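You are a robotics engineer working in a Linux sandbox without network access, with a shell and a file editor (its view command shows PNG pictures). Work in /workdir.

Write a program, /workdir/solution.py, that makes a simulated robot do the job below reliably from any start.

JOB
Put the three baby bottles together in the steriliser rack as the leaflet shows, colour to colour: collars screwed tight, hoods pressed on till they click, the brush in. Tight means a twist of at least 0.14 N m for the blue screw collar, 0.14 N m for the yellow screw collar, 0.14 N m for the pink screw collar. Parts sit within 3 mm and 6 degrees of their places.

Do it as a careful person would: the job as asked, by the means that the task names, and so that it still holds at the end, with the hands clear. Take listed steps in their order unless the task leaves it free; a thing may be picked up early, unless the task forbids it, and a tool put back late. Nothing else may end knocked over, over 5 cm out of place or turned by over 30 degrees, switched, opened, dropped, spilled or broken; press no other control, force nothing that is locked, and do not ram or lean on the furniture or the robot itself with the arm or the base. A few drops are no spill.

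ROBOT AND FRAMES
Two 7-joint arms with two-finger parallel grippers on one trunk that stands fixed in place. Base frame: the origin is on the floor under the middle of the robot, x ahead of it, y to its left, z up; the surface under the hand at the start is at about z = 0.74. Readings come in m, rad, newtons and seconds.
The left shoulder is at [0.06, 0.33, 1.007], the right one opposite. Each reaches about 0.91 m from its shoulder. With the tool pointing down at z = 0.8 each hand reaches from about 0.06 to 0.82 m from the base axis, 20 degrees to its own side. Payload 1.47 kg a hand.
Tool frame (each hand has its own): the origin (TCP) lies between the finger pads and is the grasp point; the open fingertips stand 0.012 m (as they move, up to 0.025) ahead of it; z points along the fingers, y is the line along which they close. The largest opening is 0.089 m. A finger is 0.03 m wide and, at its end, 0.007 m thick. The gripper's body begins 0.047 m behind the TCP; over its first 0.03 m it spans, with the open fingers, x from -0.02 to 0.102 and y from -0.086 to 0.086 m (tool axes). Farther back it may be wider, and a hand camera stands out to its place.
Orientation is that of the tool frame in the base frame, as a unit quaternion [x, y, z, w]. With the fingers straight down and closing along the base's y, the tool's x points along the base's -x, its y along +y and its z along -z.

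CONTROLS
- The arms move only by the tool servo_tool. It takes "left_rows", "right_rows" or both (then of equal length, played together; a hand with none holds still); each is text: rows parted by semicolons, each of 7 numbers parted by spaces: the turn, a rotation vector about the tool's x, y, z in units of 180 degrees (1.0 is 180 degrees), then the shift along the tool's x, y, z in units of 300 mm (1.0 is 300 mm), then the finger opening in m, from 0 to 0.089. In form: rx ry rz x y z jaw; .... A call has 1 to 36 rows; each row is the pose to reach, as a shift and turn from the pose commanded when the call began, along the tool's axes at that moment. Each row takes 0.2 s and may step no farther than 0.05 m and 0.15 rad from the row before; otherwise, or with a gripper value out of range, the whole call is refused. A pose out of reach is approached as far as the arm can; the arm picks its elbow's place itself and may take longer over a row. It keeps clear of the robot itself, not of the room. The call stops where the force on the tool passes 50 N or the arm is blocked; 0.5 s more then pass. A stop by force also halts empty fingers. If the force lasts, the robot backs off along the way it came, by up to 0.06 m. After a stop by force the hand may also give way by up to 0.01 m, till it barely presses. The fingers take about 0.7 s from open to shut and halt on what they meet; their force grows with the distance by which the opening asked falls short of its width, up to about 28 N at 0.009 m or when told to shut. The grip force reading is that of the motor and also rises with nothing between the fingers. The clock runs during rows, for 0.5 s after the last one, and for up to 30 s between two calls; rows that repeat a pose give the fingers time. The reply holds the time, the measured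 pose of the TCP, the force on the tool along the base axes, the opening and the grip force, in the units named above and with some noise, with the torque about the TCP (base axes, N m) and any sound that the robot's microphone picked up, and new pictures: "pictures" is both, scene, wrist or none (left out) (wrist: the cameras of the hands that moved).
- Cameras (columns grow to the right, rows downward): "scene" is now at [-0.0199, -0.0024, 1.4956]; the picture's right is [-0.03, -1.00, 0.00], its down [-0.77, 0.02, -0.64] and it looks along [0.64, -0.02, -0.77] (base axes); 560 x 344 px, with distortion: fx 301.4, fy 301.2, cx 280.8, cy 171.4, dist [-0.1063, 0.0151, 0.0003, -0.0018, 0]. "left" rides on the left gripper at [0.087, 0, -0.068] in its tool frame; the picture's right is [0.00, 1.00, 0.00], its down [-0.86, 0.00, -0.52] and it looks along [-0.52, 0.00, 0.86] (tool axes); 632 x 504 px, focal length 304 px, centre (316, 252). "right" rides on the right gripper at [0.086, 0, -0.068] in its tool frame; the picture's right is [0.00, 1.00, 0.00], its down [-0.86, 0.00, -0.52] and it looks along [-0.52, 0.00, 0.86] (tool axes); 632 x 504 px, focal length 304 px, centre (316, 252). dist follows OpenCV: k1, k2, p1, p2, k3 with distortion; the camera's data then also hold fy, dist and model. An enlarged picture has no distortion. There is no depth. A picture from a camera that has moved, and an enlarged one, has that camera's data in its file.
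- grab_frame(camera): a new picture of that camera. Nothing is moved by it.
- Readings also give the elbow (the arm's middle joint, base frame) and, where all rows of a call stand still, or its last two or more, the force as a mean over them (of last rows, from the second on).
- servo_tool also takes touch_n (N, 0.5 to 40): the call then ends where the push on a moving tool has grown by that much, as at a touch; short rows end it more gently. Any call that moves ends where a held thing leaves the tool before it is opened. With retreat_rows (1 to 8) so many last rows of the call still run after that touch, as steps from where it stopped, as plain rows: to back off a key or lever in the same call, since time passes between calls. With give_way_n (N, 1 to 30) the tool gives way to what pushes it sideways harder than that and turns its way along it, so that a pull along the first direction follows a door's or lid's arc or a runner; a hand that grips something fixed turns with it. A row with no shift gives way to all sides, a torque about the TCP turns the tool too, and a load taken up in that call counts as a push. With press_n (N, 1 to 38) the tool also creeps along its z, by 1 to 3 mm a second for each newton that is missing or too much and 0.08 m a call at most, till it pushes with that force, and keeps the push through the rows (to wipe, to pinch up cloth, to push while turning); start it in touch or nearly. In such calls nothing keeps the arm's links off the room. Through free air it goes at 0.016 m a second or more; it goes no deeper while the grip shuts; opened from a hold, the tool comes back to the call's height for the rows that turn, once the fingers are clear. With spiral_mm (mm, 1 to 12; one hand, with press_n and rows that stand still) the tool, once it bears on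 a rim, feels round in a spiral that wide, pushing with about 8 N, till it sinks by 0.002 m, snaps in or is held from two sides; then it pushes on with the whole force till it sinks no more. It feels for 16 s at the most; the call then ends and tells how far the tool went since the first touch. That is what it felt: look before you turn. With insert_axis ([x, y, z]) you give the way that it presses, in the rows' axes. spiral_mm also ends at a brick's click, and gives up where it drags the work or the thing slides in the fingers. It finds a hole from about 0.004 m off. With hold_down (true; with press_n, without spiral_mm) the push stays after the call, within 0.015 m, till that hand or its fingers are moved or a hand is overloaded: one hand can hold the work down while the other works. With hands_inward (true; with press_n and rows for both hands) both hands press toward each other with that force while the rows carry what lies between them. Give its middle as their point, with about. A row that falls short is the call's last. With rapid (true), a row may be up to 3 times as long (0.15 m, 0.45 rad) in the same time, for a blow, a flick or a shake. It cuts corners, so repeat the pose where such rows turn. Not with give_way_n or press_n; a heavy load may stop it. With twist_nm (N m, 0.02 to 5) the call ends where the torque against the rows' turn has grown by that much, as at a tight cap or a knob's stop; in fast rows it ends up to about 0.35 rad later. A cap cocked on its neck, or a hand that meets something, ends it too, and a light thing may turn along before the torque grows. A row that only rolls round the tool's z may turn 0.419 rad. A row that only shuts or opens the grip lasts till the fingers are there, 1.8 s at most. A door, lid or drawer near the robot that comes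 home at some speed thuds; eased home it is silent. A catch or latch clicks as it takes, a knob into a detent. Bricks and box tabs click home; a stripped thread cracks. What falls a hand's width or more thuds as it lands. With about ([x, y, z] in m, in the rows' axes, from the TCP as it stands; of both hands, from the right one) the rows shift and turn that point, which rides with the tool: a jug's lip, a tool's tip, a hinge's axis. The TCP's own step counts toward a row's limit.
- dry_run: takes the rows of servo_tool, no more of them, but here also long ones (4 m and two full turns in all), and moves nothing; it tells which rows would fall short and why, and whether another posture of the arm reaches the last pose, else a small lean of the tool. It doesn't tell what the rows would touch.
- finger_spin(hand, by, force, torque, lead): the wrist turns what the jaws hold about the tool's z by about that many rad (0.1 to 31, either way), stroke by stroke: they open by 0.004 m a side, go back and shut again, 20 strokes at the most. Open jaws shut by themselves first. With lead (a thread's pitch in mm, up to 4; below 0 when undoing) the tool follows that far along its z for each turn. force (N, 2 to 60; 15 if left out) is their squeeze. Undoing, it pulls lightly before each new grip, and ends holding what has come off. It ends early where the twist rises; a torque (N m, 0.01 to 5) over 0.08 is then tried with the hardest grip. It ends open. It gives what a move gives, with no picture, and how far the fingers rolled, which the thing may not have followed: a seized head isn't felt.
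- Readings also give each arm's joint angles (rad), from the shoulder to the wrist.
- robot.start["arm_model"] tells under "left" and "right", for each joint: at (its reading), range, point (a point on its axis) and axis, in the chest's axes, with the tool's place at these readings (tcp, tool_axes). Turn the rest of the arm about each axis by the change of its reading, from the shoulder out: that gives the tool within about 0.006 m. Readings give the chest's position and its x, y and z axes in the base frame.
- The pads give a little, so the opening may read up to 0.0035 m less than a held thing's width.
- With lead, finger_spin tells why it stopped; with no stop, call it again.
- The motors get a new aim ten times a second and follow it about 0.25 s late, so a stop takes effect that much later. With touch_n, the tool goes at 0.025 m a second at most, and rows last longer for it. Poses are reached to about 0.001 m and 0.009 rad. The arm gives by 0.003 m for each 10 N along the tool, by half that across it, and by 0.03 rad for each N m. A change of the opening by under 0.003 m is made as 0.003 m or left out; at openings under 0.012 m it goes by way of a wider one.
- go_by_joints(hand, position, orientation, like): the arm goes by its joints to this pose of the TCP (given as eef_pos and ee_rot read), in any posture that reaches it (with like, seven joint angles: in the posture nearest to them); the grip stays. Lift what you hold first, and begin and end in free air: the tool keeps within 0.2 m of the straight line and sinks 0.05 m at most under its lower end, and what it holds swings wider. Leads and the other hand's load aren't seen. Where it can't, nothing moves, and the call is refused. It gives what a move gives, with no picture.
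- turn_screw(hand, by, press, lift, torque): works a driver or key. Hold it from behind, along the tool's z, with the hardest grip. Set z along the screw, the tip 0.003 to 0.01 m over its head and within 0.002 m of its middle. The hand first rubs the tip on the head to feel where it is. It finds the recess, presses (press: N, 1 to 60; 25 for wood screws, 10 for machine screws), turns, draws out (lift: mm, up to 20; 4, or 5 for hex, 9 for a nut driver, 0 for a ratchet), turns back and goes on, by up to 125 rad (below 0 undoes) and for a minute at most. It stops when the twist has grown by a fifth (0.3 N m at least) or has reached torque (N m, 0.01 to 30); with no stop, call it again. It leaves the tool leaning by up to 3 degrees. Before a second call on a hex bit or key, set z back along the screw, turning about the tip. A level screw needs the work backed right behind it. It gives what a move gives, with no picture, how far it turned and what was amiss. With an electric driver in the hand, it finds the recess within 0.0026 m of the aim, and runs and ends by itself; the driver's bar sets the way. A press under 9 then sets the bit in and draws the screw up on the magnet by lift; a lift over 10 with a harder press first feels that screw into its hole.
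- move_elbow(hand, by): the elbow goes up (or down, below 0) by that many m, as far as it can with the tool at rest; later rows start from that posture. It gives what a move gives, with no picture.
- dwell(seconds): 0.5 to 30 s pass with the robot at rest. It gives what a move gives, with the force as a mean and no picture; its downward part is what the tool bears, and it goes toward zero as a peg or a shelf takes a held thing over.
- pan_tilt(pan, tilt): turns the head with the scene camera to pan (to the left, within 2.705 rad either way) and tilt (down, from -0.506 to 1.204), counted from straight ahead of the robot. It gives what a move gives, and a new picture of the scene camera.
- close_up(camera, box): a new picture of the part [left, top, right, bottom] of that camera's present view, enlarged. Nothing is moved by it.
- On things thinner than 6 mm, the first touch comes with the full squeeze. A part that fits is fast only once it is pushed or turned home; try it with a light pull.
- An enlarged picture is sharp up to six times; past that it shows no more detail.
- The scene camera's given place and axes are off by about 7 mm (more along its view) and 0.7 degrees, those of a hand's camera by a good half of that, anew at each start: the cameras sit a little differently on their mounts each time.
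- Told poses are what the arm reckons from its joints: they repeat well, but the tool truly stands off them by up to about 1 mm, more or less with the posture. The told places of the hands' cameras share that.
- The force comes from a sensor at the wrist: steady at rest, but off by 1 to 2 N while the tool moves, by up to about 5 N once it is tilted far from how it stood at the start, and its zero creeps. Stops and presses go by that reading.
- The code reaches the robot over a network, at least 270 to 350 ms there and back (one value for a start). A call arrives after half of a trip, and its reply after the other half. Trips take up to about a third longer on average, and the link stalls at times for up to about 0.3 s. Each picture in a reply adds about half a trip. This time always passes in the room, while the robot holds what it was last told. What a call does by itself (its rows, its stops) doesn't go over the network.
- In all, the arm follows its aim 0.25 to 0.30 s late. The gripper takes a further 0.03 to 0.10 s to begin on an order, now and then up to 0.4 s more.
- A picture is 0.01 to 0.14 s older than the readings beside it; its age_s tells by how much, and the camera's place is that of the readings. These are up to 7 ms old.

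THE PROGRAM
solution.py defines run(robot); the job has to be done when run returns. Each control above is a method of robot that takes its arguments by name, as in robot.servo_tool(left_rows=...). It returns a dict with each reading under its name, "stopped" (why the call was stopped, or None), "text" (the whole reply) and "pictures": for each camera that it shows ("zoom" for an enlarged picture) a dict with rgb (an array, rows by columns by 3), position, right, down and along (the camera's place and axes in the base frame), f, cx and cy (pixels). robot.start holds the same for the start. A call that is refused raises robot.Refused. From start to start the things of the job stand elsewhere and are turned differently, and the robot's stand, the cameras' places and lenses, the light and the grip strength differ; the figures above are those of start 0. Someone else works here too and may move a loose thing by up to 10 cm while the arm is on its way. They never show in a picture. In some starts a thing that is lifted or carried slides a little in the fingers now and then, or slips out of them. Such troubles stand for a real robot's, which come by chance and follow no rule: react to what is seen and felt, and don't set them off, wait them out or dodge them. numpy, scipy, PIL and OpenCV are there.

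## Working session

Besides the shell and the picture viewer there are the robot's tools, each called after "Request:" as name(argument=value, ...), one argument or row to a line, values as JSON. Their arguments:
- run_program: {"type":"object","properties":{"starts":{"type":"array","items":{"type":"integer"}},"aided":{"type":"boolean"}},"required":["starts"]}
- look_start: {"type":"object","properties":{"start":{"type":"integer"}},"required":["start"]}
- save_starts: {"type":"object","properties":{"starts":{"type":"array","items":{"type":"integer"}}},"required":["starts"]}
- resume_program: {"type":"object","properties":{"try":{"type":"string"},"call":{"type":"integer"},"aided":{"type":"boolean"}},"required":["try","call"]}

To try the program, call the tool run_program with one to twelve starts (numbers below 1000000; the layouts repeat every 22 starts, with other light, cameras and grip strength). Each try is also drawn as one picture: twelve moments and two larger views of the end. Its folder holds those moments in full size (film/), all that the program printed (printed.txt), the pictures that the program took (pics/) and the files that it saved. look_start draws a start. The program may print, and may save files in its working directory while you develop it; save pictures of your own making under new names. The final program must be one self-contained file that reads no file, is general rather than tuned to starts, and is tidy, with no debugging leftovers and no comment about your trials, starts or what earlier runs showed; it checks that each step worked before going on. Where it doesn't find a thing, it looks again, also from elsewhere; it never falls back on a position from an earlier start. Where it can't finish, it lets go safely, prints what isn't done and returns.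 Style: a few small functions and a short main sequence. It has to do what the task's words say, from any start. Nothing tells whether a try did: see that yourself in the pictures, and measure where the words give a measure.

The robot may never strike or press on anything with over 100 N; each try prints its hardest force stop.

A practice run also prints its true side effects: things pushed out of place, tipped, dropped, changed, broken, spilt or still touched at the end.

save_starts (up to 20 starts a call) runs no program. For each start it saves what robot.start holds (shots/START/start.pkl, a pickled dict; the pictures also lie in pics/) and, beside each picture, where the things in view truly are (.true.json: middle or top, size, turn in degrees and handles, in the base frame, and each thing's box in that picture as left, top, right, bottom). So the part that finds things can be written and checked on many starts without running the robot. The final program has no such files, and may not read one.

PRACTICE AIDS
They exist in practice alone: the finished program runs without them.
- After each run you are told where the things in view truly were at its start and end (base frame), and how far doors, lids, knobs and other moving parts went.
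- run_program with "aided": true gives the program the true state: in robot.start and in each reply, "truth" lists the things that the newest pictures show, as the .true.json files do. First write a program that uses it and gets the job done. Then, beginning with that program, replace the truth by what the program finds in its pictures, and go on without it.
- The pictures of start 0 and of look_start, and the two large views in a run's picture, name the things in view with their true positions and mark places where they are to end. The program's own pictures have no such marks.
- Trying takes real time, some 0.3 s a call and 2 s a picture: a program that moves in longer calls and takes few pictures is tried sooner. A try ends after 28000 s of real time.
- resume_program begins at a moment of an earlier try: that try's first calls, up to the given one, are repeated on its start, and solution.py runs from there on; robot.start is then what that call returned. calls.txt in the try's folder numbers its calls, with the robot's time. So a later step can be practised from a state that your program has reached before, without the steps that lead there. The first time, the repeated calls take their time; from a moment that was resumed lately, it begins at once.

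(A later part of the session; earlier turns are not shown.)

```bash
cd /workdir; cat src/e_plan.py
```

```text
# ---------------------------------------------------------------- planning

# Where each kind can be gripped, in mm: the width there, the height on its axis, how far the fingertips pass that
# point and how far a slanted finger keeps toward the top; then a cost for the less secure places.
HOLDS = {'brush': [(22, 92, 14, 0, 0), (16, 55, 10, 0, .3)],
         'bottle': [(55, 72, 15, 0, 0), (40, 105, 7, 0, .8), (55, 25, 12, 0, .3)],
         'vent': [(40, 60.5, 8, 0, 0), (40, 60.5, 8, 10, .1), (40, 60.5, 5.5, 0, .3), (40, 60.5, 5.5, 10, .5),
                  (40, 60.5, 5.5, -10, .5), (17, 72.5, 6, 11, .8)],
         'teat': [(30, 14, 5, 11, 0), (11, 37, 5, 0, 1)],
         'collar': [(52, 13, 9, 0, 0), (52, 16, 6, 0, .3), (52, 7, 6, 0, .6)],
         'hood': [(49, 15, 10, 0, 0), (49, 19, 6, 0, .3)]}
STEADYING, TURNING, PRESSING = [(55, height, 12, 0, 0) for height in (58, 68)], [(52, 13, 9, 0, 0)], [(0, 43, 0, 0, 0)]
# The last stretch over which a part is twisted as it goes into its seat.
TWISTS = {'brush': .022, 'bottle': .033, 'collar': .018, 'hood': .013}
GAP, TILT, SPINS, SLANTS = .005, 1.85, np.arange(24) * np.pi / 12, np.r_[0:181:15, 97]
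Grasp = namedtuple('Grasp', 'pose width cost')
Way = namedtuple('Way', 'cost hand grasp tool joints')
NO_WAY = Way(np.inf, None, None, None, None)


def clearance(tools, boxes, obstacles):
    """For each tool pose, the distance from the boxes to the nearest of the balls, up to 3 cm."""
    least = np.full(len(tools), .03)
    obstacles = obstacles[norm(obstacles[:, :3] - tools[:, :3, 3].mean(0), axis=1) < .45 + np.ptp(tools[:, :3, 3], axis=0).sum() / 2]
    local, reach = (obstacles[:, :3] - tools[:, None, :3, 3]) @ tools[:, :3, :3], obstacles[:, 3:] + .03
    i, j = np.nonzero(((local > boxes[:, 0].min(0) - reach) & (local < boxes[:, 1].max(0) + reach)).all(2))
    out = np.maximum(boxes[:, 0] - local[i, j, None], local[i, j, None] - boxes[:, 1])
    np.minimum.at(least, i, (norm(np.maximum(out, 0), axis=2) + np.minimum(out.max(2), 0)).min(1) - obstacles[j, 3])
    return least


def sweep(width, gap):
    """The space that the gripper needs to come up to a part and close on it."""
    return gripper_boxes(width, gap) - [[0, 0, .08], [0, 0, 0]]


def hover(tool):
    return moved(backed(tool, .08), UP * .04)


def cloud(parts):
    return balls(np.vstack([np.zeros((0, 3))] + [part.points for part in parts]), 0)


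def grasps(part, holds=None, slants=SLANTS):
    """The tool poses in the part's frame that close on it at the holds, slanted from its axis by so many degrees."""
    found, own = [], cloud([part.at(np.eye(4))])
    for (*lengths, cost), slant, flip in itertools.product(holds or HOLDS[part.kind], slants, (0, np.pi)):
        width, height, depth, aside = np.divide(lengths, 1000)
        pose = pointing(UP * height, 0, slant) @ frame(p=[aside * np.sin(np.radians(slant)), 0, depth - fingertip(width)])
        if (slant % 180 or not flip) and clearance(spun(pose, flip)[None], sweep(width, 0), own)[0] > -.0015:
            blind = norm((spun(pose, flip) @ CAMERA)[:2, 3]) < .06
            found.append(Grasp(spun(pose, flip), width, cost + .4 * blind))
    return found


def surroundings(scene, things):
    """Balls that stand for the things, the leaflet, the edges of the board and the rack, and the robot's trunk."""
    rims = [carry(pose, wireframe([np.array([[*-half, -.001], [*half, 0]])], .012))
            for pose, half in ((scene.board, BOARD), (scene.rack @ frame(p=X * .022), PLATE))]
    return np.vstack([cloud(things), balls(np.vstack(rims), 0), balls(scene.leaflet, .008),
                      balls(np.linspace(UP * .7, UP * 1.6, 15), .06)])


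def room(scene, tools, boxes, obstacles):
    """The clearance of the boxes at each tool pose from the obstacles, the ground and the wall."""
    points = corners(boxes) @ tools[:, :3, :3].transpose(0, 2, 1) + tools[:, None, :3, 3]
    least = np.minimum(points[..., 2] - scene.ground(points), WALL - carry(inv(scene.board), points)[..., 1]).min(1)
    if (least > 0).any():
        least[least > 0] = np.minimum(least[least > 0], clearance(tools[least > 0], boxes, obstacles))
    return least


def elbow_room(scene, hand, joints, obstacles):
    """The clearance of the arm in each posture from the obstacles, the ground and the wall."""
    links = hand.links(joints)
    centres = links[..., :3]
    gaps = np.minimum(centres[..., 2] - scene.ground(centres, .04), WALL - carry(inv(scene.board), centres)[..., 1])
    for radius in np.unique(obstacles[:, 3]):
        tree = KDTree(obstacles[obstacles[:, 3] == radius, :3])
        gaps = np.minimum(gaps, tree.query(centres, distance_upper_bound=.3)[0] - radius)
    return (gaps - links[..., 3]).min(1)


def effort(scene, hand, tools, obstacles):
    """The postures for the tool poses and the strain of coming to them from above; infinite where the arm cannot."""
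    joints, strains = hand.solve(tools)
    above, reached = hand.approach(np.array([hover(tool) for tool in tools]), joints)
    clear = np.minimum(*(elbow_room(scene, hand, each, obstacles) for each in (joints, above))) > 0
    return joints, np.where(reached & clear & (np.abs(above - joints).max(1) < .8), np.maximum(strains, strain(above)), np.inf)


def ways(scene, hand, part, options, beside=None, twisting=False):
    """For each grasp and each spin about the part's axis, the way for the hand to hold the part where it is.

    Ways that are blocked or out of reach cost infinity. beside is the other arm's body, if that isn't at rest.
    """
    own, rest = scene.things(part)
    if beside is None:
        beside = hand.other.body(hand.other.rest, hand.other.posture(hand.other.rest), WIDE) + [0, 0, 0, .04]
    obstacles, own = np.vstack([surroundings(scene, rest), beside]), cloud(own)
    pose = part.pose if np.sin(lean(part.pose)) < .1 else stance(part.pose[:3, 3], lean(part.pose), np.arctan2(*part.pose[1::-1, 2]))
    tools = np.array([spun(pose, spin) for spin in SPINS]) @ np.array([grasp.pose for grasp in options])[:, None]
    rooms = np.array([room(scene, row, sweep(grasp.width, GAP), obstacles)
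                      - (clearance(row, sweep(grasp.width, GAP), own) < -.001) for grasp, row in zip(options, tools)])
    if twisting:
        rooms = np.min([np.roll(rooms, shift, 1) for shift in (-1, 0, 1)], 0)
    tilts = np.pi - lean(tools)
    costs, joints, free = np.full(rooms.shape, np.inf), np.zeros((*rooms.shape, 7)), (rooms > .001) & (tilts < TILT)
    if free.any():
        joints[free], costs[free] = effort(scene, hand, tools[free], obstacles)
    costs += tilts ** 2 + 2 * np.clip(1 - rooms / .012, 0, 1) ** 2 + [[grasp.cost] for grasp in options]
    costs += .08 * np.abs(joints - hand.joints).max(-1)
    costs += sum(norm((tools - tool) * [1, 1, 1, 10], axis=(2, 3)) < .5 for tool in scene.tried)
    return [[Way(cost, hand, grasp, *way) for cost, *way in zip(*row)] for grasp, *row in zip(options, costs, tools, joints)]


def cheapest(options):
    """The way or plan that costs least."""
    return min(options, key=lambda option: option[0], default=NO_WAY)


def placings(scene, hand, goal, options):
    """For each grasp, the best way to hold a part at the goal."""
    return [cheapest(row) for row in ways(scene, hand, goal, options, twisting=goal.kind in TWISTS and goal.flat)]


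def plan_move(scene, rig, part, goal):
    """The best way to take the part so that the same grasp can hold it at the goal, at the cost of both."""
    options, plans = grasps(part), []
    for hand in rig.hands:
        takes = [take for take in map(cheapest, ways(scene, hand, part, options)) if take.cost < np.inf]
        puts = placings(scene.without([part]), hand, goal, [take.grasp for take in takes]) if takes else []
        plans += [take._replace(cost=take.cost + put.cost) for take, put in zip(takes, puts)]
    return cheapest(plans)


def resting_places(scene, part):
    """The part on free places away from the rack: upright if it can stand, or lying with its top toward the robot."""
    places = carry(scene.board, list(itertools.product((-.24, -.08, .02), (-.32, -.24, .24, .32), [0])))
    places = [place for place in sorted(places, key=lambda place: norm(place - part.middle))
              if all(norm((place - thing.middle)[:2]) > .1 for thing in scene.things(part)[1])]
    lying = min((rest[0] for rest in RESTS[part.kind]), key=lambda tilt: abs(tilt - 90))
    attitudes = [(0, 0)] * (part.kind != 'vent') + [(lying, heading) for heading in (180, 120, 240, 60, 300)]
    for attitude, place in itertools.product(attitudes, places[:3]):
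        goal = part.at(stance(place, *np.radians(attitude)) @ frame(p=-UP * part.shape.height / 2))
        yield goal.at(moved(goal.pose, -UP * scene.gap(goal)))


def plan_shift(scene, rig, part, seat=None):
    """A way to take the part and a place to lay it down; given a seat, one from which it can be taken there."""
    if min(cheapest(sum(ways(scene, hand, part, grasps(part)), [])).cost for hand in rig.hands) < np.inf:
        for goal in resting_places(scene, part):
            way = plan_move(scene, rig, part, goal)
            if way.cost < np.inf and (not seat or plan_move(scene.without([part]), rig, goal, seat).cost < np.inf):
                return way, goal
    return NO_WAY, None


def hindrance(scene, plan, places, spare=None):
    """A loose part near the places, other than the spare one, that keeps plan(scene) from finding a way, or None."""
    near = sorted(scene.without([spare]).loose, key=lambda part: norm(part.middle - places, axis=1).min())[:4]
    return next((part for n, part in enumerate(near, 1) if plan(scene.without(near[:n]))[0] < np.inf), None)


def plan_screwing(scene, rig, slot):
    """The way to steady the bottle, the way to grip its collar with the other hand, and the angle of a stroke."""
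    bottle, collar, plans = scene.seat('bottle', slot), scene.seat('collar', slot), []
    for holder in rig.hands:
        rows = ways(scene, holder, bottle, grasps(bottle, STEADYING, (56, 64, 72, 80)))
        for hold in (way for row in rows for way in sorted(row, key=lambda way: way.cost)[:2] if way.cost < np.inf):
            beside = holder.body(hold.tool, hold.joints, hold.grasp.width)
            turns = ways(scene, holder.other, collar, grasps(collar, TURNING, [0]), beside)[0]
            for start, count in itertools.product(range(len(SPINS)), (3, 4, 5, 6, 7)):
                cost = hold.cost + max(turns[start - i].cost for i in range(count + 1)) + 16 / count
                plans.append((cost, hold, turns[start], SPINS[count]))
    return cheapest([*plans, (np.inf, None, None, 0)])


def lifted(hand, pose, level):
    """The pose raised to the level, and drawn toward the shoulder by as much as that would stretch the arm."""
    wrist, rise = backed(pose, WRIST)[:3, 3] - hand.shoulder, max(level - pose[2, 3], 0)
    radius = np.sqrt(max(norm(wrist) - rise / 4, .64) ** 2 - (wrist[2] + rise) ** 2)
    return moved(pose, [*wrist[:2] * min(radius / norm(wrist[:2]) - 1, 0), rise])


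def swing_room(scene, hand, start, end, obstacles):
    """The room to spare in a swing of the joints, which must also pass over every loose part wherever it may be."""
    joints = np.linspace(start, end, 19)
    path, boxes = hand.forward(joints)[0], hand.boxes()
    points, chord = path[:, :3, 3], np.linspace(*path[[0, -1], :3, 3], 19)
    return min((path[:, 2, :3] @ corners(boxes).T + points[:, 2:]).min() - scene.canopy(),
               room(scene, path, boxes, obstacles).min(), elbow_room(scene, hand, joints, obstacles).min() + .01,
               points[:, 2].min() - chord[:, 2].min() + .06, .2 - norm(points - chord, axis=1).max())


def plan_swings(scene, hand, goal, posture, lowest):
    """Poses and postures from over the hand to over the goal: the fewest and lowest that leave room to spare."""
    other, plans = hand.other, []
    obstacles = np.vstack([surroundings(scene, scene.things()[1]), other.body(other.pose, other.joints, other.width)])
    lowest = max(lowest, min(hand.aim[2, 3], goal[2, 3]))
    for count, level in itertools.product((2, 3, 4), np.arange(lowest, max(lowest + .01, 1.15), .025)):
        ends = np.array([lifted(hand, pose, level) for pose in (hand.aim, goal)])
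        seeds = np.linspace(*hand.approach(ends, np.array([hand.joints, posture]))[0], count)
        poses = hand.forward(seeds)[0]
        poses[:, :3, 3], poses[[0, -1]] = np.linspace(*ends[:, :3, 3], count), ends
        postures, reached = hand.approach(poses, seeds)
        if reached[1:].all():
            spare = min(swing_room(scene, hand, *leg, obstacles) for leg in zip(postures, postures[1:]))
            plans.append((spare, poses, postures))
            if spare > .02:
                break
    return best(plans)[0][1:] if plans else ([], [])
```

```bash
cd /workdir; cat src/f_steps.py
```

```text
# ---------------------------------------------------------------- moving and looking

TOUCH = 6  # the force that ends a guarded move
# Where the left and the right hand look from in a survey: x, y, z, yaw and pitch.
STATIONS = [((.55, .24, 1.03, -90, 0), (.55, -.14, 1.03, 90, 0)), ((.62, .45, 1., 0, 30), (.58, -.06, 1., 0, 30)),
            ((.6, .18, 1., 0, 30), (.63, -.34, 1., 0, 30)), ((.46, .36, 1., 0, 10), (.46, -.24, 1., 0, 10))]
SHIFTS = np.array([[0, 0, 0], [-.04, .04, .03], [.02, -.05, .05], [-.08, 0, .08]])


def survey(scene, rig, attempt, views=()):
    """Looks the table over with both hands, from other places at each attempt."""
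    views, shift = list(views), SHIFTS[attempt % len(SHIFTS)]
    for hand in rig.hands:
        hand.jaw = WIDE
    for station in STATIONS:
        rig.play({hand: hand.route(pointing(place[:3] + shift, *place[3:])) for hand, place in zip(rig.hands, station)}, look=True)
        views += [hand.view() for hand in rig.hands]
    if not scene.update(views):
        raise Trouble('the rack is not to be seen')
    for hand in rig.hands:
        hand.rest[1, 3] = np.clip(scene.board[1, 3] + .41 * hand.side, -.52, .52)


def swing_over(scene, hand, goal, posture, lowest):
    """Lifts the hand at least to this height and swings it to over the goal; tells whether the arm found a way."""
    poses, postures = plan_swings(scene, hand, goal, posture, lowest)
    if len(poses) and not close(hand.aim, poses[0], .001, .01):
        hand.move(poses[0])
    return len(poses) and all(map(hand.swing, poses[1:], postures[1:]))


def travel(scene, hand, goal, posture, look=False):
    """Takes the hand over all that stands between to the goal, in a posture like the given one."""
    if not (close(hand.aim, goal, .08, .2) or any(swing_over(scene, hand, goal, posture, z) for z in (0, 1, 1.1))):
        raise Trouble(f'the {hand.name} arm finds no way')
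    if look or not close(hand.aim, goal, .002, .02):
        hand.move(goal, look=look)
    if not close(hand.pose, goal, .01, .08):
        raise Trouble(f'the {hand.name} hand falls short')


def park(scene, hand):
    if not close(hand.aim, hand.rest, .02, .2):
        travel(scene, hand, hand.rest, hand.posture(hand.rest))


def creep(hand, *goals, look=False):
    """Moves slowly where nothing should be touched."""
    if hand.move(*goals, look=look, touch_n=TOUCH):
        raise Trouble(f'something is in the way of the {hand.name} hand')


def view_of(scene, hand):
    """The hand's newest picture, with all that may hide something in it."""
    view = hand.view().among(scene.things()[1], hand.pose[:3, 3])
    view.screens.append((hand.other.pose, gripper_boxes(hand.other.width)))
    if hand.held:
        view.things.append(hand.held.at(view.tool @ hand.held.pose))
    return view


def sight(parts, views, doubt):
    """The motion that takes the parts to where the views show them; the last view must not speak against it."""
    score, motion = track(parts, views, doubt)
    if min(score, agreement([part.at(motion @ part.pose) for part in parts], views[-1:], 1)) < LIKELY:
        raise Trouble(f'the {parts[0].name} is not where it was')
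    return motion


def measure(hand, doubt=HELD):
    """Finds how the carried part sits in the fingers, which squash it if it is soft, and whether it has slipped."""
    view, squash = hand.view(), hand.width / hand.span
    if squash < .5:
        hand.held = None
        raise Trouble(f'the {hand.origin.name} has slipped out')
    shaped = view.tool @ np.diag([1, squash if hand.held.kind in SOFT else 1, 1, 1])
    guesses = [(LIKELY, hand.held.pose), (agreement([hand.held.at(shaped @ hand.held.pose)], [view]), hand.held.pose)]
    for each, tilt, penalty in (doubt, 0, 0), (SLIPPED, 0, .05), (SLIPPED, -.2, .06), (SLIPPED, .2, .06):
        pose = frame(turn(Y * tilt)) @ hand.held.pose
        score, motion = track([hand.held.at(shaped @ pose)], [view], each, view.tool)
        guesses.append((score - penalty, inv(view.tool) @ motion @ view.tool @ pose))
    hand.held = hand.held.at(best(guesses)[0][1])


# ---------------------------------------------------------------- taking and putting

SHORT = {'vent': .02, 'teat': .017}  # how far over their seats these parts may stop; they drop in when let go
NUDGES = .0015 * np.array([0 * X, X, -X, Y, -Y])


def reach(scene, way, part, doubt):
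    """Brings the fingers to the part, steering by two looks at it, and returns the part as it was seen."""
    hand, grasp, views = way.hand, inv(part.pose) @ way.tool, []
    scene.tried.append(way.tool)
    hand.span, hand.jaw = way.grasp.width, way.grasp.width and way.grasp.width + 2 * GAP
    above, aside = hover(way.tool), way.tool[:3, 1] * .085
    aside *= np.sign(aside @ (hand.shoulder - above[:3, 3])) * part.end_on((above @ CAMERA)[:3, 3])
    travel(scene, hand, moved(above, aside), way.joints, look=True)
    views.append(view_of(scene, hand))
    part = part.at(sight([part], views, doubt) @ part.pose)
    if aside.any():
        hand.move(hover(part.pose @ grasp))
    creep(hand, backed(part.pose @ grasp, .045), look=True)
    views.append(view_of(scene, hand))
    part = scene.settled(part.at(sight([part], views, doubt) @ part.pose), views[-1].eye)
    if hand.move(backed(part.pose @ grasp, .04), part.pose @ grasp, touch_n=TOUCH):
        if not close(hand.pose, part.pose @ grasp, .005, .1):
            raise Trouble(f'the fingers cannot get at the {part.name}')
        hand.move(backed(hand.aim, .002))
    return part


def grab(scene, way, part, doubt):
    """Closes the fingers on the part and returns it in the tool frame."""
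    hand, part = way.hand, reach(scene, way, part, doubt)
    hand.grip(0)
    if not .6 * hand.span < hand.width < hand.span + .004:
        raise Trouble(f'the fingers missed the {part.name}')
    return part.at(inv(hand.pose) @ part.pose)


def let_go(hand):
    """Opens the fingers and draws back, ending with a picture."""
    hand.grip(min(max(hand.span, hand.width) + 2 * GAP, WIDE))
    hand.held = None
    hand.move(backed(hand.aim, .02), backed(hand.aim, .05), hover(hand.aim), stride=.025, look=True)


def take(scene, way, part):
    hand = way.hand
    park(scene, hand.other)
    hand.held, hand.origin = grab(scene, way, part, STANDING if part.flat else RESTING), part
    scene.loose = [other for other in scene.loose if other is not part]
    hand.move(moved(hand.aim, UP * .05), stride=.02, look=True)
    measure(hand, HELD if part.flat else SLIPPED)


def holding(scene, hand, goal):
    """The best way to hold the carried part at the goal."""
    return feasible(placings(scene, hand, goal, [Grasp(inv(hand.held.pose), hand.span, 0)])[0], goal)


def aligned(tool, held, goal):
    """The tool pose nearest to this one that brings the carried part onto the goal's axis and foot."""
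    axes = (tool @ held.pose)[:3, :3]
    return frame(turn(np.cross(axes[:, 2], goal[:3, 2])) @ axes, goal[:3, 3]) @ inv(held.pose)


def line_up(scene, way, seat, slot, rise):
    """Steers the carried part to just over the stack by two looks, and returns the tool pose for the seat."""
    hand, tool, views = way.hand, way.tool, []
    travel(scene, hand, moved(backed(tool, .045), UP * (rise + .03)), way.joints, look=True)
    for last in (False, True):
        measure(hand)
        views.append(view_of(scene, hand))
        scene.move_rack(sight(scene.landmarks(), views, STACKED))
        tool = aligned(tool, hand.held, scene.seat(seat.kind, slot).pose)
        creep(hand, moved(tool, UP * rise), look=not last)
    return tool


def sink(hand, tool, twist):
    """Lowers the carried part till it bears, twisting to and fro over the last stretch; tells how far short it stops."""
    goal, heights = tool @ hand.held.pose, np.arange(twist, -.0041, -.0015) if twist else [-.004]
    swings = itertools.cycle(np.array([0, 1, 2, 1, 0, -1, -2, -1]) * (.135 if twist else 0))
    hand.move(*[moved(spun(goal, swing), UP * height) @ inv(hand.held.pose) for height, swing in zip(heights, swings)], touch_n=TOUCH)
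    return (hand.pose - tool)[2, 3]


def put(scene, hand, kind, slot):
    """Sets the carried part into its seat and lets go."""
    seat = scene.seat(kind, slot)
    way = holding(scene, hand, seat)
    scene.tried.append(way.tool)
    rise = max(part.top for part in scene.stack(slot)) - seat.pose[2, 3] + .01
    for nudge in NUDGES:
        tool = line_up(scene, way, seat, slot, rise)
        if sink(hand, moved(tool, nudge), TWISTS.get(kind, 0)) < SHORT.get(kind, .004):
            scene.done.add((kind, slot))
            return let_go(hand)
        hand.move(moved(hand.aim, UP * (rise - (hand.aim - tool)[2, 3])), stride=.01)
    raise Trouble(f'the {seat.name} does not go in')


def set_down(scene, hand, goal):
    """Lowers the carried part onto the table at the goal, or else on a free place, and lets go."""
    for goal in itertools.chain([] if scene.slot_under(goal.middle) else [goal], resting_places(scene, goal)):
        with contextlib.suppress(Trouble):
            way = holding(scene, hand, goal)
            travel(scene, hand, moved(way.tool, UP * .05), way.joints)
            break
    if hand.held:
        hand.move(moved(hand.aim, -UP * (scene.gap(hand.held.at(hand.aim @ hand.held.pose)) + .004)), touch_n=TOUCH)
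        scene.loose.append(hand.held.at(hand.pose @ hand.held.pose))
    let_go(hand)


def shift(scene, rig, part, seat=None):
    """Moves a loose part to a free place, from where it can be taken to the seat if one is given; the job starts anew."""
    way, goal = plan_shift(scene, rig, part, seat)
    take(scene, feasible(way, part), part)
    set_down(scene, way.hand, goal)
    raise Trouble(f'the {part.name} had to be moved first')


def inspect(scene, hand, kind, slot):
    """Checks in the hand's newest picture that the job just done has left its part in place."""
    scene.check_stack(slot, [view_of(scene, hand)])
    if (kind, slot) not in scene.done:
        raise Trouble('the part does not sit in its place')


def feasible(way, part):
    if way.cost == np.inf:
        raise Trouble(f'there is no way to handle the {part.name}')
    return way


# ---------------------------------------------------------------- the steps of the leaflet

TIGHT, MOST_TURNS = .22, 3.5  # the twist aimed at in N m, and more turns than a collar ever needs


def assemble(scene, rig, kind, slot):
    """Brings a loose part to its seat. If no one grasp will do, a part in the way or the part itself is moved first."""
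    seat, snaps = scene.seat(kind, slot), rig.snaps
    parts = [part for part in scene.loose if part.name == seat.name]
    parts = [part for part in parts if scene.slot_under(part.middle) == slot] or parts
    if not parts:
        raise Trouble(f'no {seat.name} is to be seen')
    way, part = min(((plan_move(scene, rig, part, seat), part) for part in parts), key=lambda plan: plan[0].cost)
    if way.cost == np.inf:
        other = hindrance(scene, lambda scene: plan_move(scene, rig, part, seat), [part.middle, seat.middle], part)
        shift(scene, rig, *([other] if other else [part, seat]))
    hand = way.hand
    take(scene, way, part)
    put(scene, hand, kind, slot)
    if kind == 'hood' and rig.snaps > snaps:
        scene.done.add(('pressing', slot))
    inspect(scene, hand, kind, slot)


def threaded(tool, angle):
    """The pose of a tool that points down, once it has turned with a collar by the angle."""
    return moved(spun(tool, angle), -UP * PITCH * angle / (2 * np.pi))


def stroke(hand, angle):
    """Grips the collar and turns it by the angle at most; tells whether it got tight.

    A stop by twist turns the tool back a little, so the turn goes on in short plain steps once the collar resists.
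    """
    start, zero, twist, careful = hand.aim, hand.read('moment')[2], 0, 0
    hand.grip(0)
    if abs(hand.width - hand.span) > .004:
        raise Trouble('the fingers missed the collar')
    while twist < TIGHT and (left := angle - rotvec(inv(start) @ hand.aim)[2]) > .03:
        if careful or twist > .06:
            hand.move(threaded(hand.aim, .07))
            twist, careful = hand.read('moment')[2] - zero, max(careful - 1, 0)
        else:
            careful = 2 * hand.move(threaded(hand.aim, left), swing=.13, twist_nm=.08)
    return twist >= TIGHT


def screw(scene, rig, slot):
    """Tightens a collar stroke by stroke while the other hand steadies the bottle."""
    bottle, collar = scene.seat('bottle', slot), scene.seat('collar', slot)
    cost, hold, way, angle = plan_screwing(scene, rig, slot)
    if cost == np.inf and (other := hindrance(scene, lambda scene: plan_screwing(scene, rig, slot), [bottle.middle - X * .1])):
        shift(scene, rig, other)
    hand = feasible(way if cost < np.inf else NO_WAY, collar).hand
    park(scene, hand)
    grab(scene, hold, bottle, STACKED)
    reach(scene, way, collar, STACKED)
    start = hand.aim
    for turned in np.arange(angle, MOST_TURNS * 2 * np.pi, angle):
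        if stroke(hand, angle):
            break
        hand.grip(hand.span + 2 * GAP)
        hand.move(moved(start, -UP * min(THREAD, PITCH * turned / (2 * np.pi))))
    else:
        raise Trouble(f'the {collar.name} does not get tight')
    scene.done.add(('screwing', slot))
    let_go(hand)
    inspect(scene, hand, 'screwing', slot)
    park(scene, hand)
    let_go(hold.hand)


def press(scene, rig, slot):
    """Pushes a hood down with the shut fingers till it is heard to snap on."""
    hood, snaps = scene.seat('hood', slot), rig.snaps
    way = feasible(cheapest(way for hand in rig.hands for way in ways(scene, hand, hood, grasps(hood, PRESSING, [0]))[0]), hood)
    park(scene, way.hand.other)
    reach(scene, way, hood, STACKED)
    for force in (24, 32):
        if rig.snaps == snaps:
            way.hand.move(way.hand.aim, wait=14, press_n=force)
    way.hand.move(moved(way.hand.aim, UP * .05), stride=.02)
    if rig.snaps == snaps:
        raise Trouble(f'the {hood.name} does not click')
    scene.done.add(('pressing', slot))


def withdraw(scene, rig):
    """Frees both hands, the empty and the upper one first, and parks them."""
    for hand in sorted(rig.hands, key=lambda hand: (bool(hand.held), -hand.aim[2, 3])):
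        if hand.held:
            set_down(scene, hand, hand.origin)
        elif not close(hand.aim, hand.rest, .02, .2) and (hand.jaw == 0 or hand.aim[2, 3] < .98):
            let_go(hand)
        park(scene, hand)


def next_job(scene, failures):
    """The job to do now: of the leaflet's first unfinished step, the one that has failed least."""
    left = [job for job in JOBS if job not in scene.done]
    return min((job for job in left if job[0] == left[0][0]), key=failures.count, default=None)


def perform(scene, rig, kind, slot):
    if kind == 'screwing':
        screw(scene, rig, slot)
    elif kind == 'pressing':
        press(scene, rig, slot)
    else:
        assemble(scene, rig, kind, slot)


def run(robot):
    """Does the jobs in turn. The table is surveyed at first, after each trouble, and at last to check the work."""
    rig, scene, failures = Rig(robot), Scene(), []
    views = [hand.view() for hand in rig.hands]
    for attempt in range(20):
        job = next_job(scene, failures)
        if failures.count(job) == 5:
            break
        try:
            if scene.rack is not None:
                withdraw(scene, rig)
            survey(scene, rig, attempt, [] if attempt else views)
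            if not next_job(scene, failures):
                break
            while job := next_job(scene, failures):
                perform(scene, rig, *job)
                scene.tried.clear()
        except Trouble as trouble:
            print(f'{job}: {trouble}')
            failures.append(job)
    if scene.rack is not None:
        with contextlib.suppress(Trouble):
            withdraw(scene, rig)
    print('Not done:', ', '.join(f'{kind} ({slot})' for kind, slot in JOBS if (kind, slot) not in scene.done) or 'nothing')
```

```bash
cd /workdir; cat src/b_see.py; cat src/spy.py
```

```text
# ---------------------------------------------------------------- seeing

def sample(image, pixels):
    u = (pixels - .5).astype(np.float32)
    return cv2.remap(image, u[..., 0], u[..., 1], cv2.INTER_LINEAR, borderMode=cv2.BORDER_CONSTANT)


def peak(gain, offsets):
    """Where the gain peaks along each line, to a fraction of a pixel."""
    near = np.abs(offsets - offsets[gain.argmax(1), None]) < 1.6
    weight = np.maximum(gain - gain.max(1, keepdims=True) / 2, 0) * near + 1e-9
    return (weight * offsets).sum(1) / weight.sum(1)


def white_balance(rgb):
    """Gains that turn the commonest light colour, the table's, to grey."""
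    pixels = rgb[::4, ::4].reshape(-1, 3) + 1.
    pixels = pixels[(pixels.min(1) > 70) & (pixels.max(1) < 250)]
    tints, tint = np.log(pixels[:, ::2] / pixels[:, 1:2]), np.array([.03, -.06])
    for radius in (.25, .12, .06, .04):
        near = np.abs(tints - tint).max(1) < radius
        tint = np.median(tints[near], 0) if near.any() else tint
    return np.exp(-np.array([tint[0], 0, tint[1]], np.float32))


def find_mount(picture, width):
    """The camera's true place on the gripper, from the outline of the open fingers in its picture."""
    def pixel(points, error):
        q = (points - CAMERA[:3, 3] - error[:3]) @ CAMERA[:3, :3] @ turn(error[3:])
        return q[..., :2] / q[..., 2:] * picture['f'] + [picture['cx'], picture['cy']]

    points = np.linspace(FINGER_EDGES[:, :3], FINGER_EDGES[:, 3:], 12).reshape(-1, 3) + Y * width / 2
    along = points + np.tile(FINGER_EDGES[:, 3:] - FINGER_EDGES[:, :3], (12, 1)) * .01
    inside = 0 * points + [.003, width / 2 + .005, -.006]
    points, along, inside = (np.vstack([a, a * [1, -1, 1]]) for a in (points, along, inside))
    error, grey = np.zeros(6), picture['rgb'].max(2).astype(np.float32)
    u = pixel(points, error)
    n = (pixel(along, error) - u)[:, ::-1] * [1, -1]
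    n *= (np.sign(((u - pixel(inside, error)) * n).sum(1)) / norm(n, axis=1))[:, None]
    shifts = np.array(list(itertools.product(np.linspace(-.011, .011, 23), repeat=3)))
    dark, u = cv2.GaussianBlur(np.clip(grey, 35, 75), (0, 0), 2), pixel(points - shifts[:, None], error)
    error[:3] = shifts[(sample(dark, u + 3 * n) - sample(dark, u - 3 * n)).mean(1).argmax()]
    for reach in (6, 4, 4):
        u, offsets = pixel(points, error), np.arange(-reach, reach + .01, .25)
        lines = sample(grey, u[:, None] + n[:, None] * offsets[:, None])
        rise = np.maximum(lines[:, 6:] - lines[:, :-6], 0) * (lines[:, :-6] < 70)
        edge, found = u + n * peak(rise, offsets[3:-3])[:, None], rise.max(1) > 15
        error = least_squares(lambda e: np.r_[((pixel(points, e) - edge) * n).sum(1) * found / .4, e / .004],
                              error, loss='soft_l1', x_scale=.001).x
    return frame(CAMERA[:3, :3] @ turn(error[3:]), CAMERA[:3, 3] + error[:3]) @ LENS


OCTAGON = np.array([X, Y, (X + Y) / 2 ** .5, (X - Y) / 2 ** .5, UP]).T


def hidden(eye, points, boxes):
    """Which of the lines from the eye to the points pass through one of the boxes."""
    cuts = (boxes - eye) / (points - eye + 1e-12)[:, None, None]
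    enter, leave = cuts.min(2).max(2), cuts.max(2).min(2)
    return ((enter < leave) & (leave > 0) & (enter < .98)).any(1)


class View:
    """A picture of a hand camera with its colour masks. Its things and screens (pose, boxes) hide what lies behind."""

    def __init__(self, picture, tcp, width, mount, gains):
        axes = np.array([picture['right'], picture['down'], picture['along']]).T
        self.tool = frame(Rotation.from_matrix(axes @ CAMERA[:3, :3].T).as_matrix(), tcp)
        self.axes, self.eye = (self.tool @ mount)[:3, :3], (self.tool @ mount)[:3, 3]
        self.focal, self.centre = picture['f'], np.array([picture['cx'], picture['cy']])
        self.size = np.array(picture['rgb'].shape[1::-1])
        self.things, self.screens = [], [(self.tool, gripper_boxes(width, inset=0)[:-2])]
        self.rgb = cv2.GaussianBlur(picture['rgb'].astype(np.float32), (0, 0), .7) * gains / 255
        hue, saturation, value = cv2.split(cv2.cvtColor(self.rgb, cv2.COLOR_RGB2HSV))
        hue, saturation = (hue + 60) % 360 - 60, saturation * (saturation * value > .05)
        self.masks = {colour: ((hue > low) & (hue <= high) & (saturation > least)) * np.uint8(255)
                      for colour, (low, high, least) in HUES.items()}
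        self.open = np.full(hue.shape, 255, np.uint8)
        for box in self.screens[0][1]:
            hull = cv2.convexHull(self.pixel(carry(self.tool, corners([box]))).astype(np.int32))
            cv2.fillConvexPoly(self.open, hull, 0)

    def pixel(self, points):
        q = (points - self.eye) @ self.axes
        return q[..., :2] / np.maximum(q[..., 2:], .008) * self.focal + self.centre

    def among(self, things, point):
        """The same view, in which the things near the point hide what lies behind them."""
        view = copy.copy(self)
        view.things = [thing for thing in things if norm((thing.middle - point)[:2]) < .25]
        return view

    def shows(self, points, part=None):
        """Which of the points, those of the part, lie in the picture and before every screen and every other thing."""
        u = self.pixel(points)
        shown = ((u > 5) & (u < self.size - 5)).all(1)
        for pose, boxes in self.screens:
            shown &= ~hidden(carry(inv(pose), self.eye), carry(inv(pose), points), boxes)
        for thing in self.things if part else []:
            if norm((thing.middle - part.middle)[:2]) > .02 or not part.middle[2] < thing.top < part.top + .01:
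                shown &= ~hidden(*(carry(inv(thing.pose), p) @ OCTAGON for p in (self.eye, points)), thing.shape.prisms)
        return shown


def outline(part, shape, view):
    """The outline of a layer of the part's coloured surface in a view: points, outward normals and lengths in pixels."""
    mesh = carry(part.pose, shape.mesh)
    u = view.pixel(mesh)
    low, high = (np.clip(c, 0, view.size).astype(int) for c in (u.min((0, 1)) - 4, u.max((0, 1)) + 5))
    facing = ((carry(inv(part.pose), view.eye) - shape.faces) * shape.normals).sum(-1) > 0
    front = facing & shape.coloured[:, None]
    if (high - low).min() < 6 or not front.any() or part.end_on(view.eye):
        return np.zeros((0, 3)), np.zeros((0, 2)), np.zeros(0)
    drawn, a = np.zeros((high - low)[::-1], np.uint8), ((u - low - .5) * 16).astype(np.int32)
    b = np.roll(a, -1, 1)
    for faces, shade in (front, 255), (facing & shape.white[:, None], 128):
        for quad in np.stack([a[:-1], b[:-1], b[1:], a[1:]], 2)[faces]:
            cv2.fillConvexPoly(drawn, quad, shade, cv2.LINE_8, 4)
    rims, flanks = np.diff(front, axis=0, prepend=False, append=False), front != np.roll(front, 1, 1)
    starts, ends = np.vstack([mesh[rims], mesh[:-1][flanks]]), np.vstack([np.roll(mesh, -1, 1)[rims], mesh[1:][flanks]])
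    points, n = (starts + ends) / 2, (view.pixel(ends) - view.pixel(starts))[:, ::-1] * [1, -1]
    length = norm(n, axis=1) + 1e-9
    n /= length[:, None]
    side = sample(drawn, view.pixel(points)[:, None] - low + n[:, None] * [[-1.8], [1.8]]) @ [1., -1.]
    keep = (np.abs(side) > 180) & (length > .3) & view.shows(points, part)
    return points[keep], n[keep] * np.sign(side[keep, None]), length[keep]


Edges = namedtuple('Edges', 'view points normals length miss found scale')


def edges(parts, views, reach):
    """For each part and view, how far outside the outline the colour's edge lies (miss), searched within reach."""
    for part, view in itertools.product(parts, views):
        points, n, length = map(np.concatenate, zip(*(outline(part, layer, view) for layer in part.shape.layers)))
        if len(points):
            scale = view.focal / ((points.mean(0) - view.eye) @ view.axes[:, 2])
            span = np.clip(reach * scale, 3, 40)
            offsets = np.arange(-span - 2, span + 2.01, .5)
            lines = view.pixel(points)[:, None] + n[:, None] * offsets[:, None]
            mask, rgb, offsets = sample(view.masks[part.colour], lines) / 255, sample(view.rgb, lines), offsets[4:-4]
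            if len(part.shape.layers) > 1:
                tint = rgb @ np.cos(np.radians(np.mean(HUES[part.colour][:2]) - np.array([0, 120, 240])))
                gain = np.maximum(tint[:, 3:-5] - tint[:, 5:-3], 0) * (tint[:, :-8] > 0)
            else:
                gain = norm(rgb[:, 5:-3] - rgb[:, 3:-5], axis=2) * np.maximum(mask[:, :-8] - mask[:, 8:], 0)
            gain /= 1 + (offsets / span) ** 2
            yield Edges(view, points, n, length / scale, (peak(gain, offsets) + .28) / scale, gain.max(1) > .012, scale)


# How far a fit may be expected to shift along and turn about x, y and z, and the reaches of its rounds.
FREE, RESTING = (.01, .01, .01, .3, .3, .3), (.01, .01, .002, .2, .2, .2)
STANDING, SEATED = (.005, .005, .0001, .0002, .0002, .05), (.002, .002, .002, .02, .02, .02)
HELD, SLIPPED = (.001, .0002, .001, .003, .008, .003), (.004, .0003, .004, .005, .12, .005)
STACKED = (.004, .004, .001, .0002, .0002, .03)
COARSE, FINE = (.012, .008, .005), (.005, .003, .002, .0015)
# The agreements from which a part counts as found anew and as seen where it was expected, and below which as gone.
SURE, LIKELY, GONE = .4, .3, .2


def fit(parts, views, doubt, reaches=FINE, about=None):
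    """The motion that takes the parts' outlines onto the edges of their colours; doubt counts in the frame about."""
    about = frame(p=np.mean([part.middle for part in parts], 0)) if about is None else about
    prior, total, motion, axes = np.diag(1 / np.square(doubt)), np.zeros(6), np.eye(4), about[:3, :3].T
    for reach in reaches:
        pivot, rows = carry(motion, about[:3, 3]), [np.zeros((0, 9))]
        for e in edges([part.at(motion @ part.pose) for part in parts], views, reach):
            steps = np.stack([a + 0 * e.points for a in axes] + [np.cross(a, e.points - pivot) for a in axes])
            slopes = ((e.view.pixel(e.points + steps * 1e-4) - e.view.pixel(e.points)) * e.normals).sum(-1) / 1e-4
            noise = np.full(len(e.miss), max(.0003, .5 / e.scale))
            rows.append(np.c_[slopes.T / e.scale, e.miss, e.length * e.found / .004, noise])
        rows, step = np.vstack(rows), np.zeros(6)
        slopes, (miss, weight, noise) = rows[:, :6], rows[:, 6:].T
        for share in (1, .5, .25):
            w = weight / noise ** 2 / (1 + ((miss - slopes @ step) / np.maximum(noise, reach * share)) ** 2) ** 2
            step = np.linalg.solve(slopes.T * w @ slopes + prior, slopes.T * w @ miss - prior @ total)
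        total += step
        motion = frame(turn(step[3:] @ axes), pivot + step[:3] @ axes) @ moved(motion, -pivot)
    return motion


def fitted(part, views, *how):
    return part.at(fit([part], views, *how) @ part.pose)


def agreement(parts, views, default=0.):
    """The share of the outlines in sight that lies on edges of their colours; default if next to nothing is in sight."""
    hit, seen = .02 * default, .02
    for e in edges(parts, views, .002):
        seen += e.length.sum()
        hit += (e.length * e.found / (1 + (e.miss / max(1 / e.scale, .0007)) ** 4)).sum()
    return hit / seen


def track(parts, views, doubt, about=None):
    """The agreement and the motion of the better of a narrow and a wide fit."""
    motions = [fit(parts, views, doubt, reaches, about) for reaches in (FINE, COARSE + FINE)]
    scores = [agreement([part.at(motion @ part.pose) for part in parts], views) for motion in motions]
    return max(scores), motions[np.argmax(scores)]


def votes(views, colour, points):
    """For each point of a grid, the share of the views open to it that show the colour there."""
    hits = seen = np.zeros(points.shape[:-1], np.float32)
    for view in views:
        u = view.pixel(points)
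        hits, seen = hits + sample(view.masks[colour] & view.open, u) / 255, seen + sample(view.open, u) / 255
    return hits / (seen + .5)


def level_grid(z):
    x, y = np.meshgrid(np.arange(.2, 1.05, .004), np.arange(-.7, .8, .004), indexing='ij')
    return np.stack([x, y, z + 0 * x], -1).astype(np.float32)


def spots(views, colour):
    """Places near the table where most views show the colour, the clearest first."""
    share = np.max([votes(views, colour, level_grid(z)) for z in np.arange(TABLE + .008, TABLE + .06, .008)], 0)
    share = cv2.GaussianBlur((share ** 3).astype(np.float32), (0, 0), 4.5)
    tops = (share > .02) & (share == cv2.dilate(share, np.ones((7, 7), np.uint8)))
    return level_grid(0)[tops][np.argsort(-share[tops])]




# ================= development only
import glob, os, pickle, time, traceback
np.set_printoptions(precision=4, suppress=True, linewidth=200)
class Spy:
    def __init__(s, robot):
        s.r, s.n, s.start, s.Refused, s.last, s.truth = robot, 0, robot.start, robot.Refused, robot.start, {}
        s.log = open('trace.txt', 'w'); s.t0 = time.time()
    def __getattr__(s, name):
        def f(**k):
            try: r = getattr(s.r, name)(**k)
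            except s.Refused as e:
                s.log.write(f"    REFUSED {name} { {a: np.round(b, 3).tolist() for a, b in k.items() if a in ('position', 'orientation', 'like')} } {str(e)[:400]}\n"); raise
            s.n += 1; s.last = r
            extra = ' | '.join(l for l in r['text'].split('\n') if 'joints allow' not in l and not l.startswith(('left_', 'right_', 'clock', 'chest', 'head', 'truth')))
            hs = [h for h in ('left', 'right') if h + '_rows' in k or k.get('hand') == h]
            a = {x: (v.count(';') + 1 if x.endswith('rows') else v) for x, v in k.items() if x not in ('position', 'orientation', 'like') and v != 'none'}
            s.log.write(f"#{s.n} t={r['clock']} real={time.time()-s.t0:.0f} {name[:5]} {a} " + ' '.join(f"p={r[h+'_eef_pos']} F={r[h+'_ft_force']} M={r[h+'_moment']} w={r[h+'_grip_width']} g={r[h+'_finger_force']} q={np.round(r[h+'_joint angles'],2).tolist()}" for h in hs) + f" {extra[:260]}\n"); s.log.flush()
            return r
        return f
SPY = None; RESUME = None; FITS = 0; STOP = globals().get('STOP')
def say(*a):
    print(*a, flush=True); SPY.log.write('    ' + ' '.join(map(str, a)) + '\n'); SPY.log.flush()
_View = View.__init__
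def _view(self, picture, tcp, width, mount, gains):
    _View(self, picture, tcp, width, mount, gains)
    os.makedirs('v', exist_ok=True); self.file = os.path.abspath(f"v/{SPY.n:04d}_{int(abs(tcp[1])*1e4)}.pkl")
    self.truth = SPY.last.get('truth')
    pickle.dump(({**picture, 'rgb': cv2.imencode('.png', picture['rgb'])[1]}, tcp, width, mount, gains, self.truth), open(self.file, 'wb'))
View.__init__ = _view
KINDS = {'bottle': 'bottle', 'collar': 'collar', 'hood': 'hood', 'tube': 'vent', 'teat': 'teat', 'brush': 'brush'}
def versus(part, truth):
    T = [t for t in truth or [] if KINDS.get(t['name'].split()[-1]) == part.kind]
    if not T: return ''
    t = min(T, key=lambda t: norm(part.middle - t['centre']))
    return f"err={np.round((part.middle - t['centre'])*1000,1)} tilt {np.degrees(lean(part.pose)):.1f}/{t.get('tilt')}"
_track = track
def track(parts, views, doubt, about=None):
    global FITS
    score, motion = _track(parts, views, doubt, about); FITS += 1; p = parts[len(parts) // 2]; q = p.at(motion @ p.pose)
    pickle.dump(([tuple(x) for x in parts], [(v.file, v.screens, [tuple(t) for t in v.things]) for v in views], doubt, about, motion, score), open(f'v/fit{FITS:03d}.pkl', 'wb'))
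    SPY.log.write(f"      fit{FITS} {'held ' if about is not None else ''}{p.name} n={len(views)} was={agreement(parts, views):.2f} score={score:.2f} d={np.round((q.middle-p.middle)*1000,1)} rot={np.degrees(norm(np.cross(p.pose[:3,2],q.pose[:3,2]))):.1f} {versus(q, views[-1].truth)}\n")
    return score, motion
_Rig = Rig.__init__
def _rig(self, robot):
    if RESUME is None: return _Rig(self, robot)
    class R: start = RESUME['start']
    _Rig(self, R); self.robot, self.state = robot, robot.start
    for h, d in zip(self.hands, RESUME['hands']): h.__dict__.update(d)
Rig.__init__ = _rig
_survey = survey; _perform = perform; _run = run; _withdraw = withdraw
def survey(scene, rig, attempt, *a):
    global RESUME
    if attempt > globals().get('MOST', 99) and len(scene.done) < len(JOBS): raise SystemExit
    if RESUME is not None and not RESUME.get('used'):
        RESUME['used'] = True; scene.board, scene.rack, scene.leaflet, scene.done, L = RESUME['scene']; scene.loose = [Part(*p) for p in L]
        for hand in rig.hands: hand.rest[1, 3] = np.clip(scene.board[1, 3] + .41 * hand.side, -.52, .52)
        return
    _survey(scene, rig, attempt, *a)
    say(f'survey #{SPY.n} rack', scene.rack[:3, 3], len(scene.loose), 'loose;', len(scene.done), 'done')
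    for p in scene.loose: SPY.log.write(f'      {p.name} {p.middle} tilt {np.degrees(lean(p.pose)):.0f}\n')
def perform(scene, rig, kind, slot):
    pickle.dump(dict(start=RESUME['start'] if RESUME else SPY.start, n=SPY.n, clock=rig.state['clock'], pos=rig.state['left_eef_pos'] + rig.state['right_eef_pos'],
                     scene=(scene.board, scene.rack, scene.leaflet, set(scene.done), [tuple(p) for p in scene.loose]),
                     hands=[dict(aim=h.aim, jaw=h.jaw, span=h.span) for h in rig.hands]), open(f'ck_{SPY.n:04d}.pkl', 'wb'))
    if STOP and kind == STOP: raise SystemExit
    say(f"== {kind} {slot} #{SPY.n} t={rig.state['clock']} real={time.time()-SPY.t0:.0f}")
    try: _perform(scene, rig, kind, slot)
    except Trouble as t:
        SPY.log.write(f'    TROUBLE {t}\n' + ''.join(traceback.format_tb(t.__traceback__)[-3:])); raise
_feasible = feasible
def feasible(way, part):
    w = _feasible(way, part)
    SPY.log.write(f'      way {w.hand.name} cost={w.cost:.1f} w={w.grasp.width:.3f} slant={180-np.degrees(lean(w.grasp.pose)):.0f} tilt={180-np.degrees(lean(w.tool)):.0f} p={w.tool[:3,3]} q={np.round(w.joints,2)}\n')
    return w
def run(robot):
    global SPY, RESUME
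    SPY = Spy(robot)
    if robot.start['clock'] > 1:
        s = robot.start
        for f in sorted(glob.glob('/workdir/runs/*/ck_*.pkl'), key=os.path.getmtime)[::-1]:
            c = pickle.load(open(f, 'rb'))
            if abs(c['clock'] - s['clock']) < .5 and np.abs(np.subtract(c['pos'], s['left_eef_pos'] + s['right_eef_pos'])).max() < .002: RESUME = c; break
        SPY.n = RESUME['n']; print('resumed', f)
        s['pictures'] = {**RESUME['start']['pictures'], **(s.get('pictures') or {})}
    try: _run(SPY)
    except SystemExit: pass
    print(f'real {time.time()-SPY.t0:.0f} s, sim {SPY.last["clock"]} s')
```

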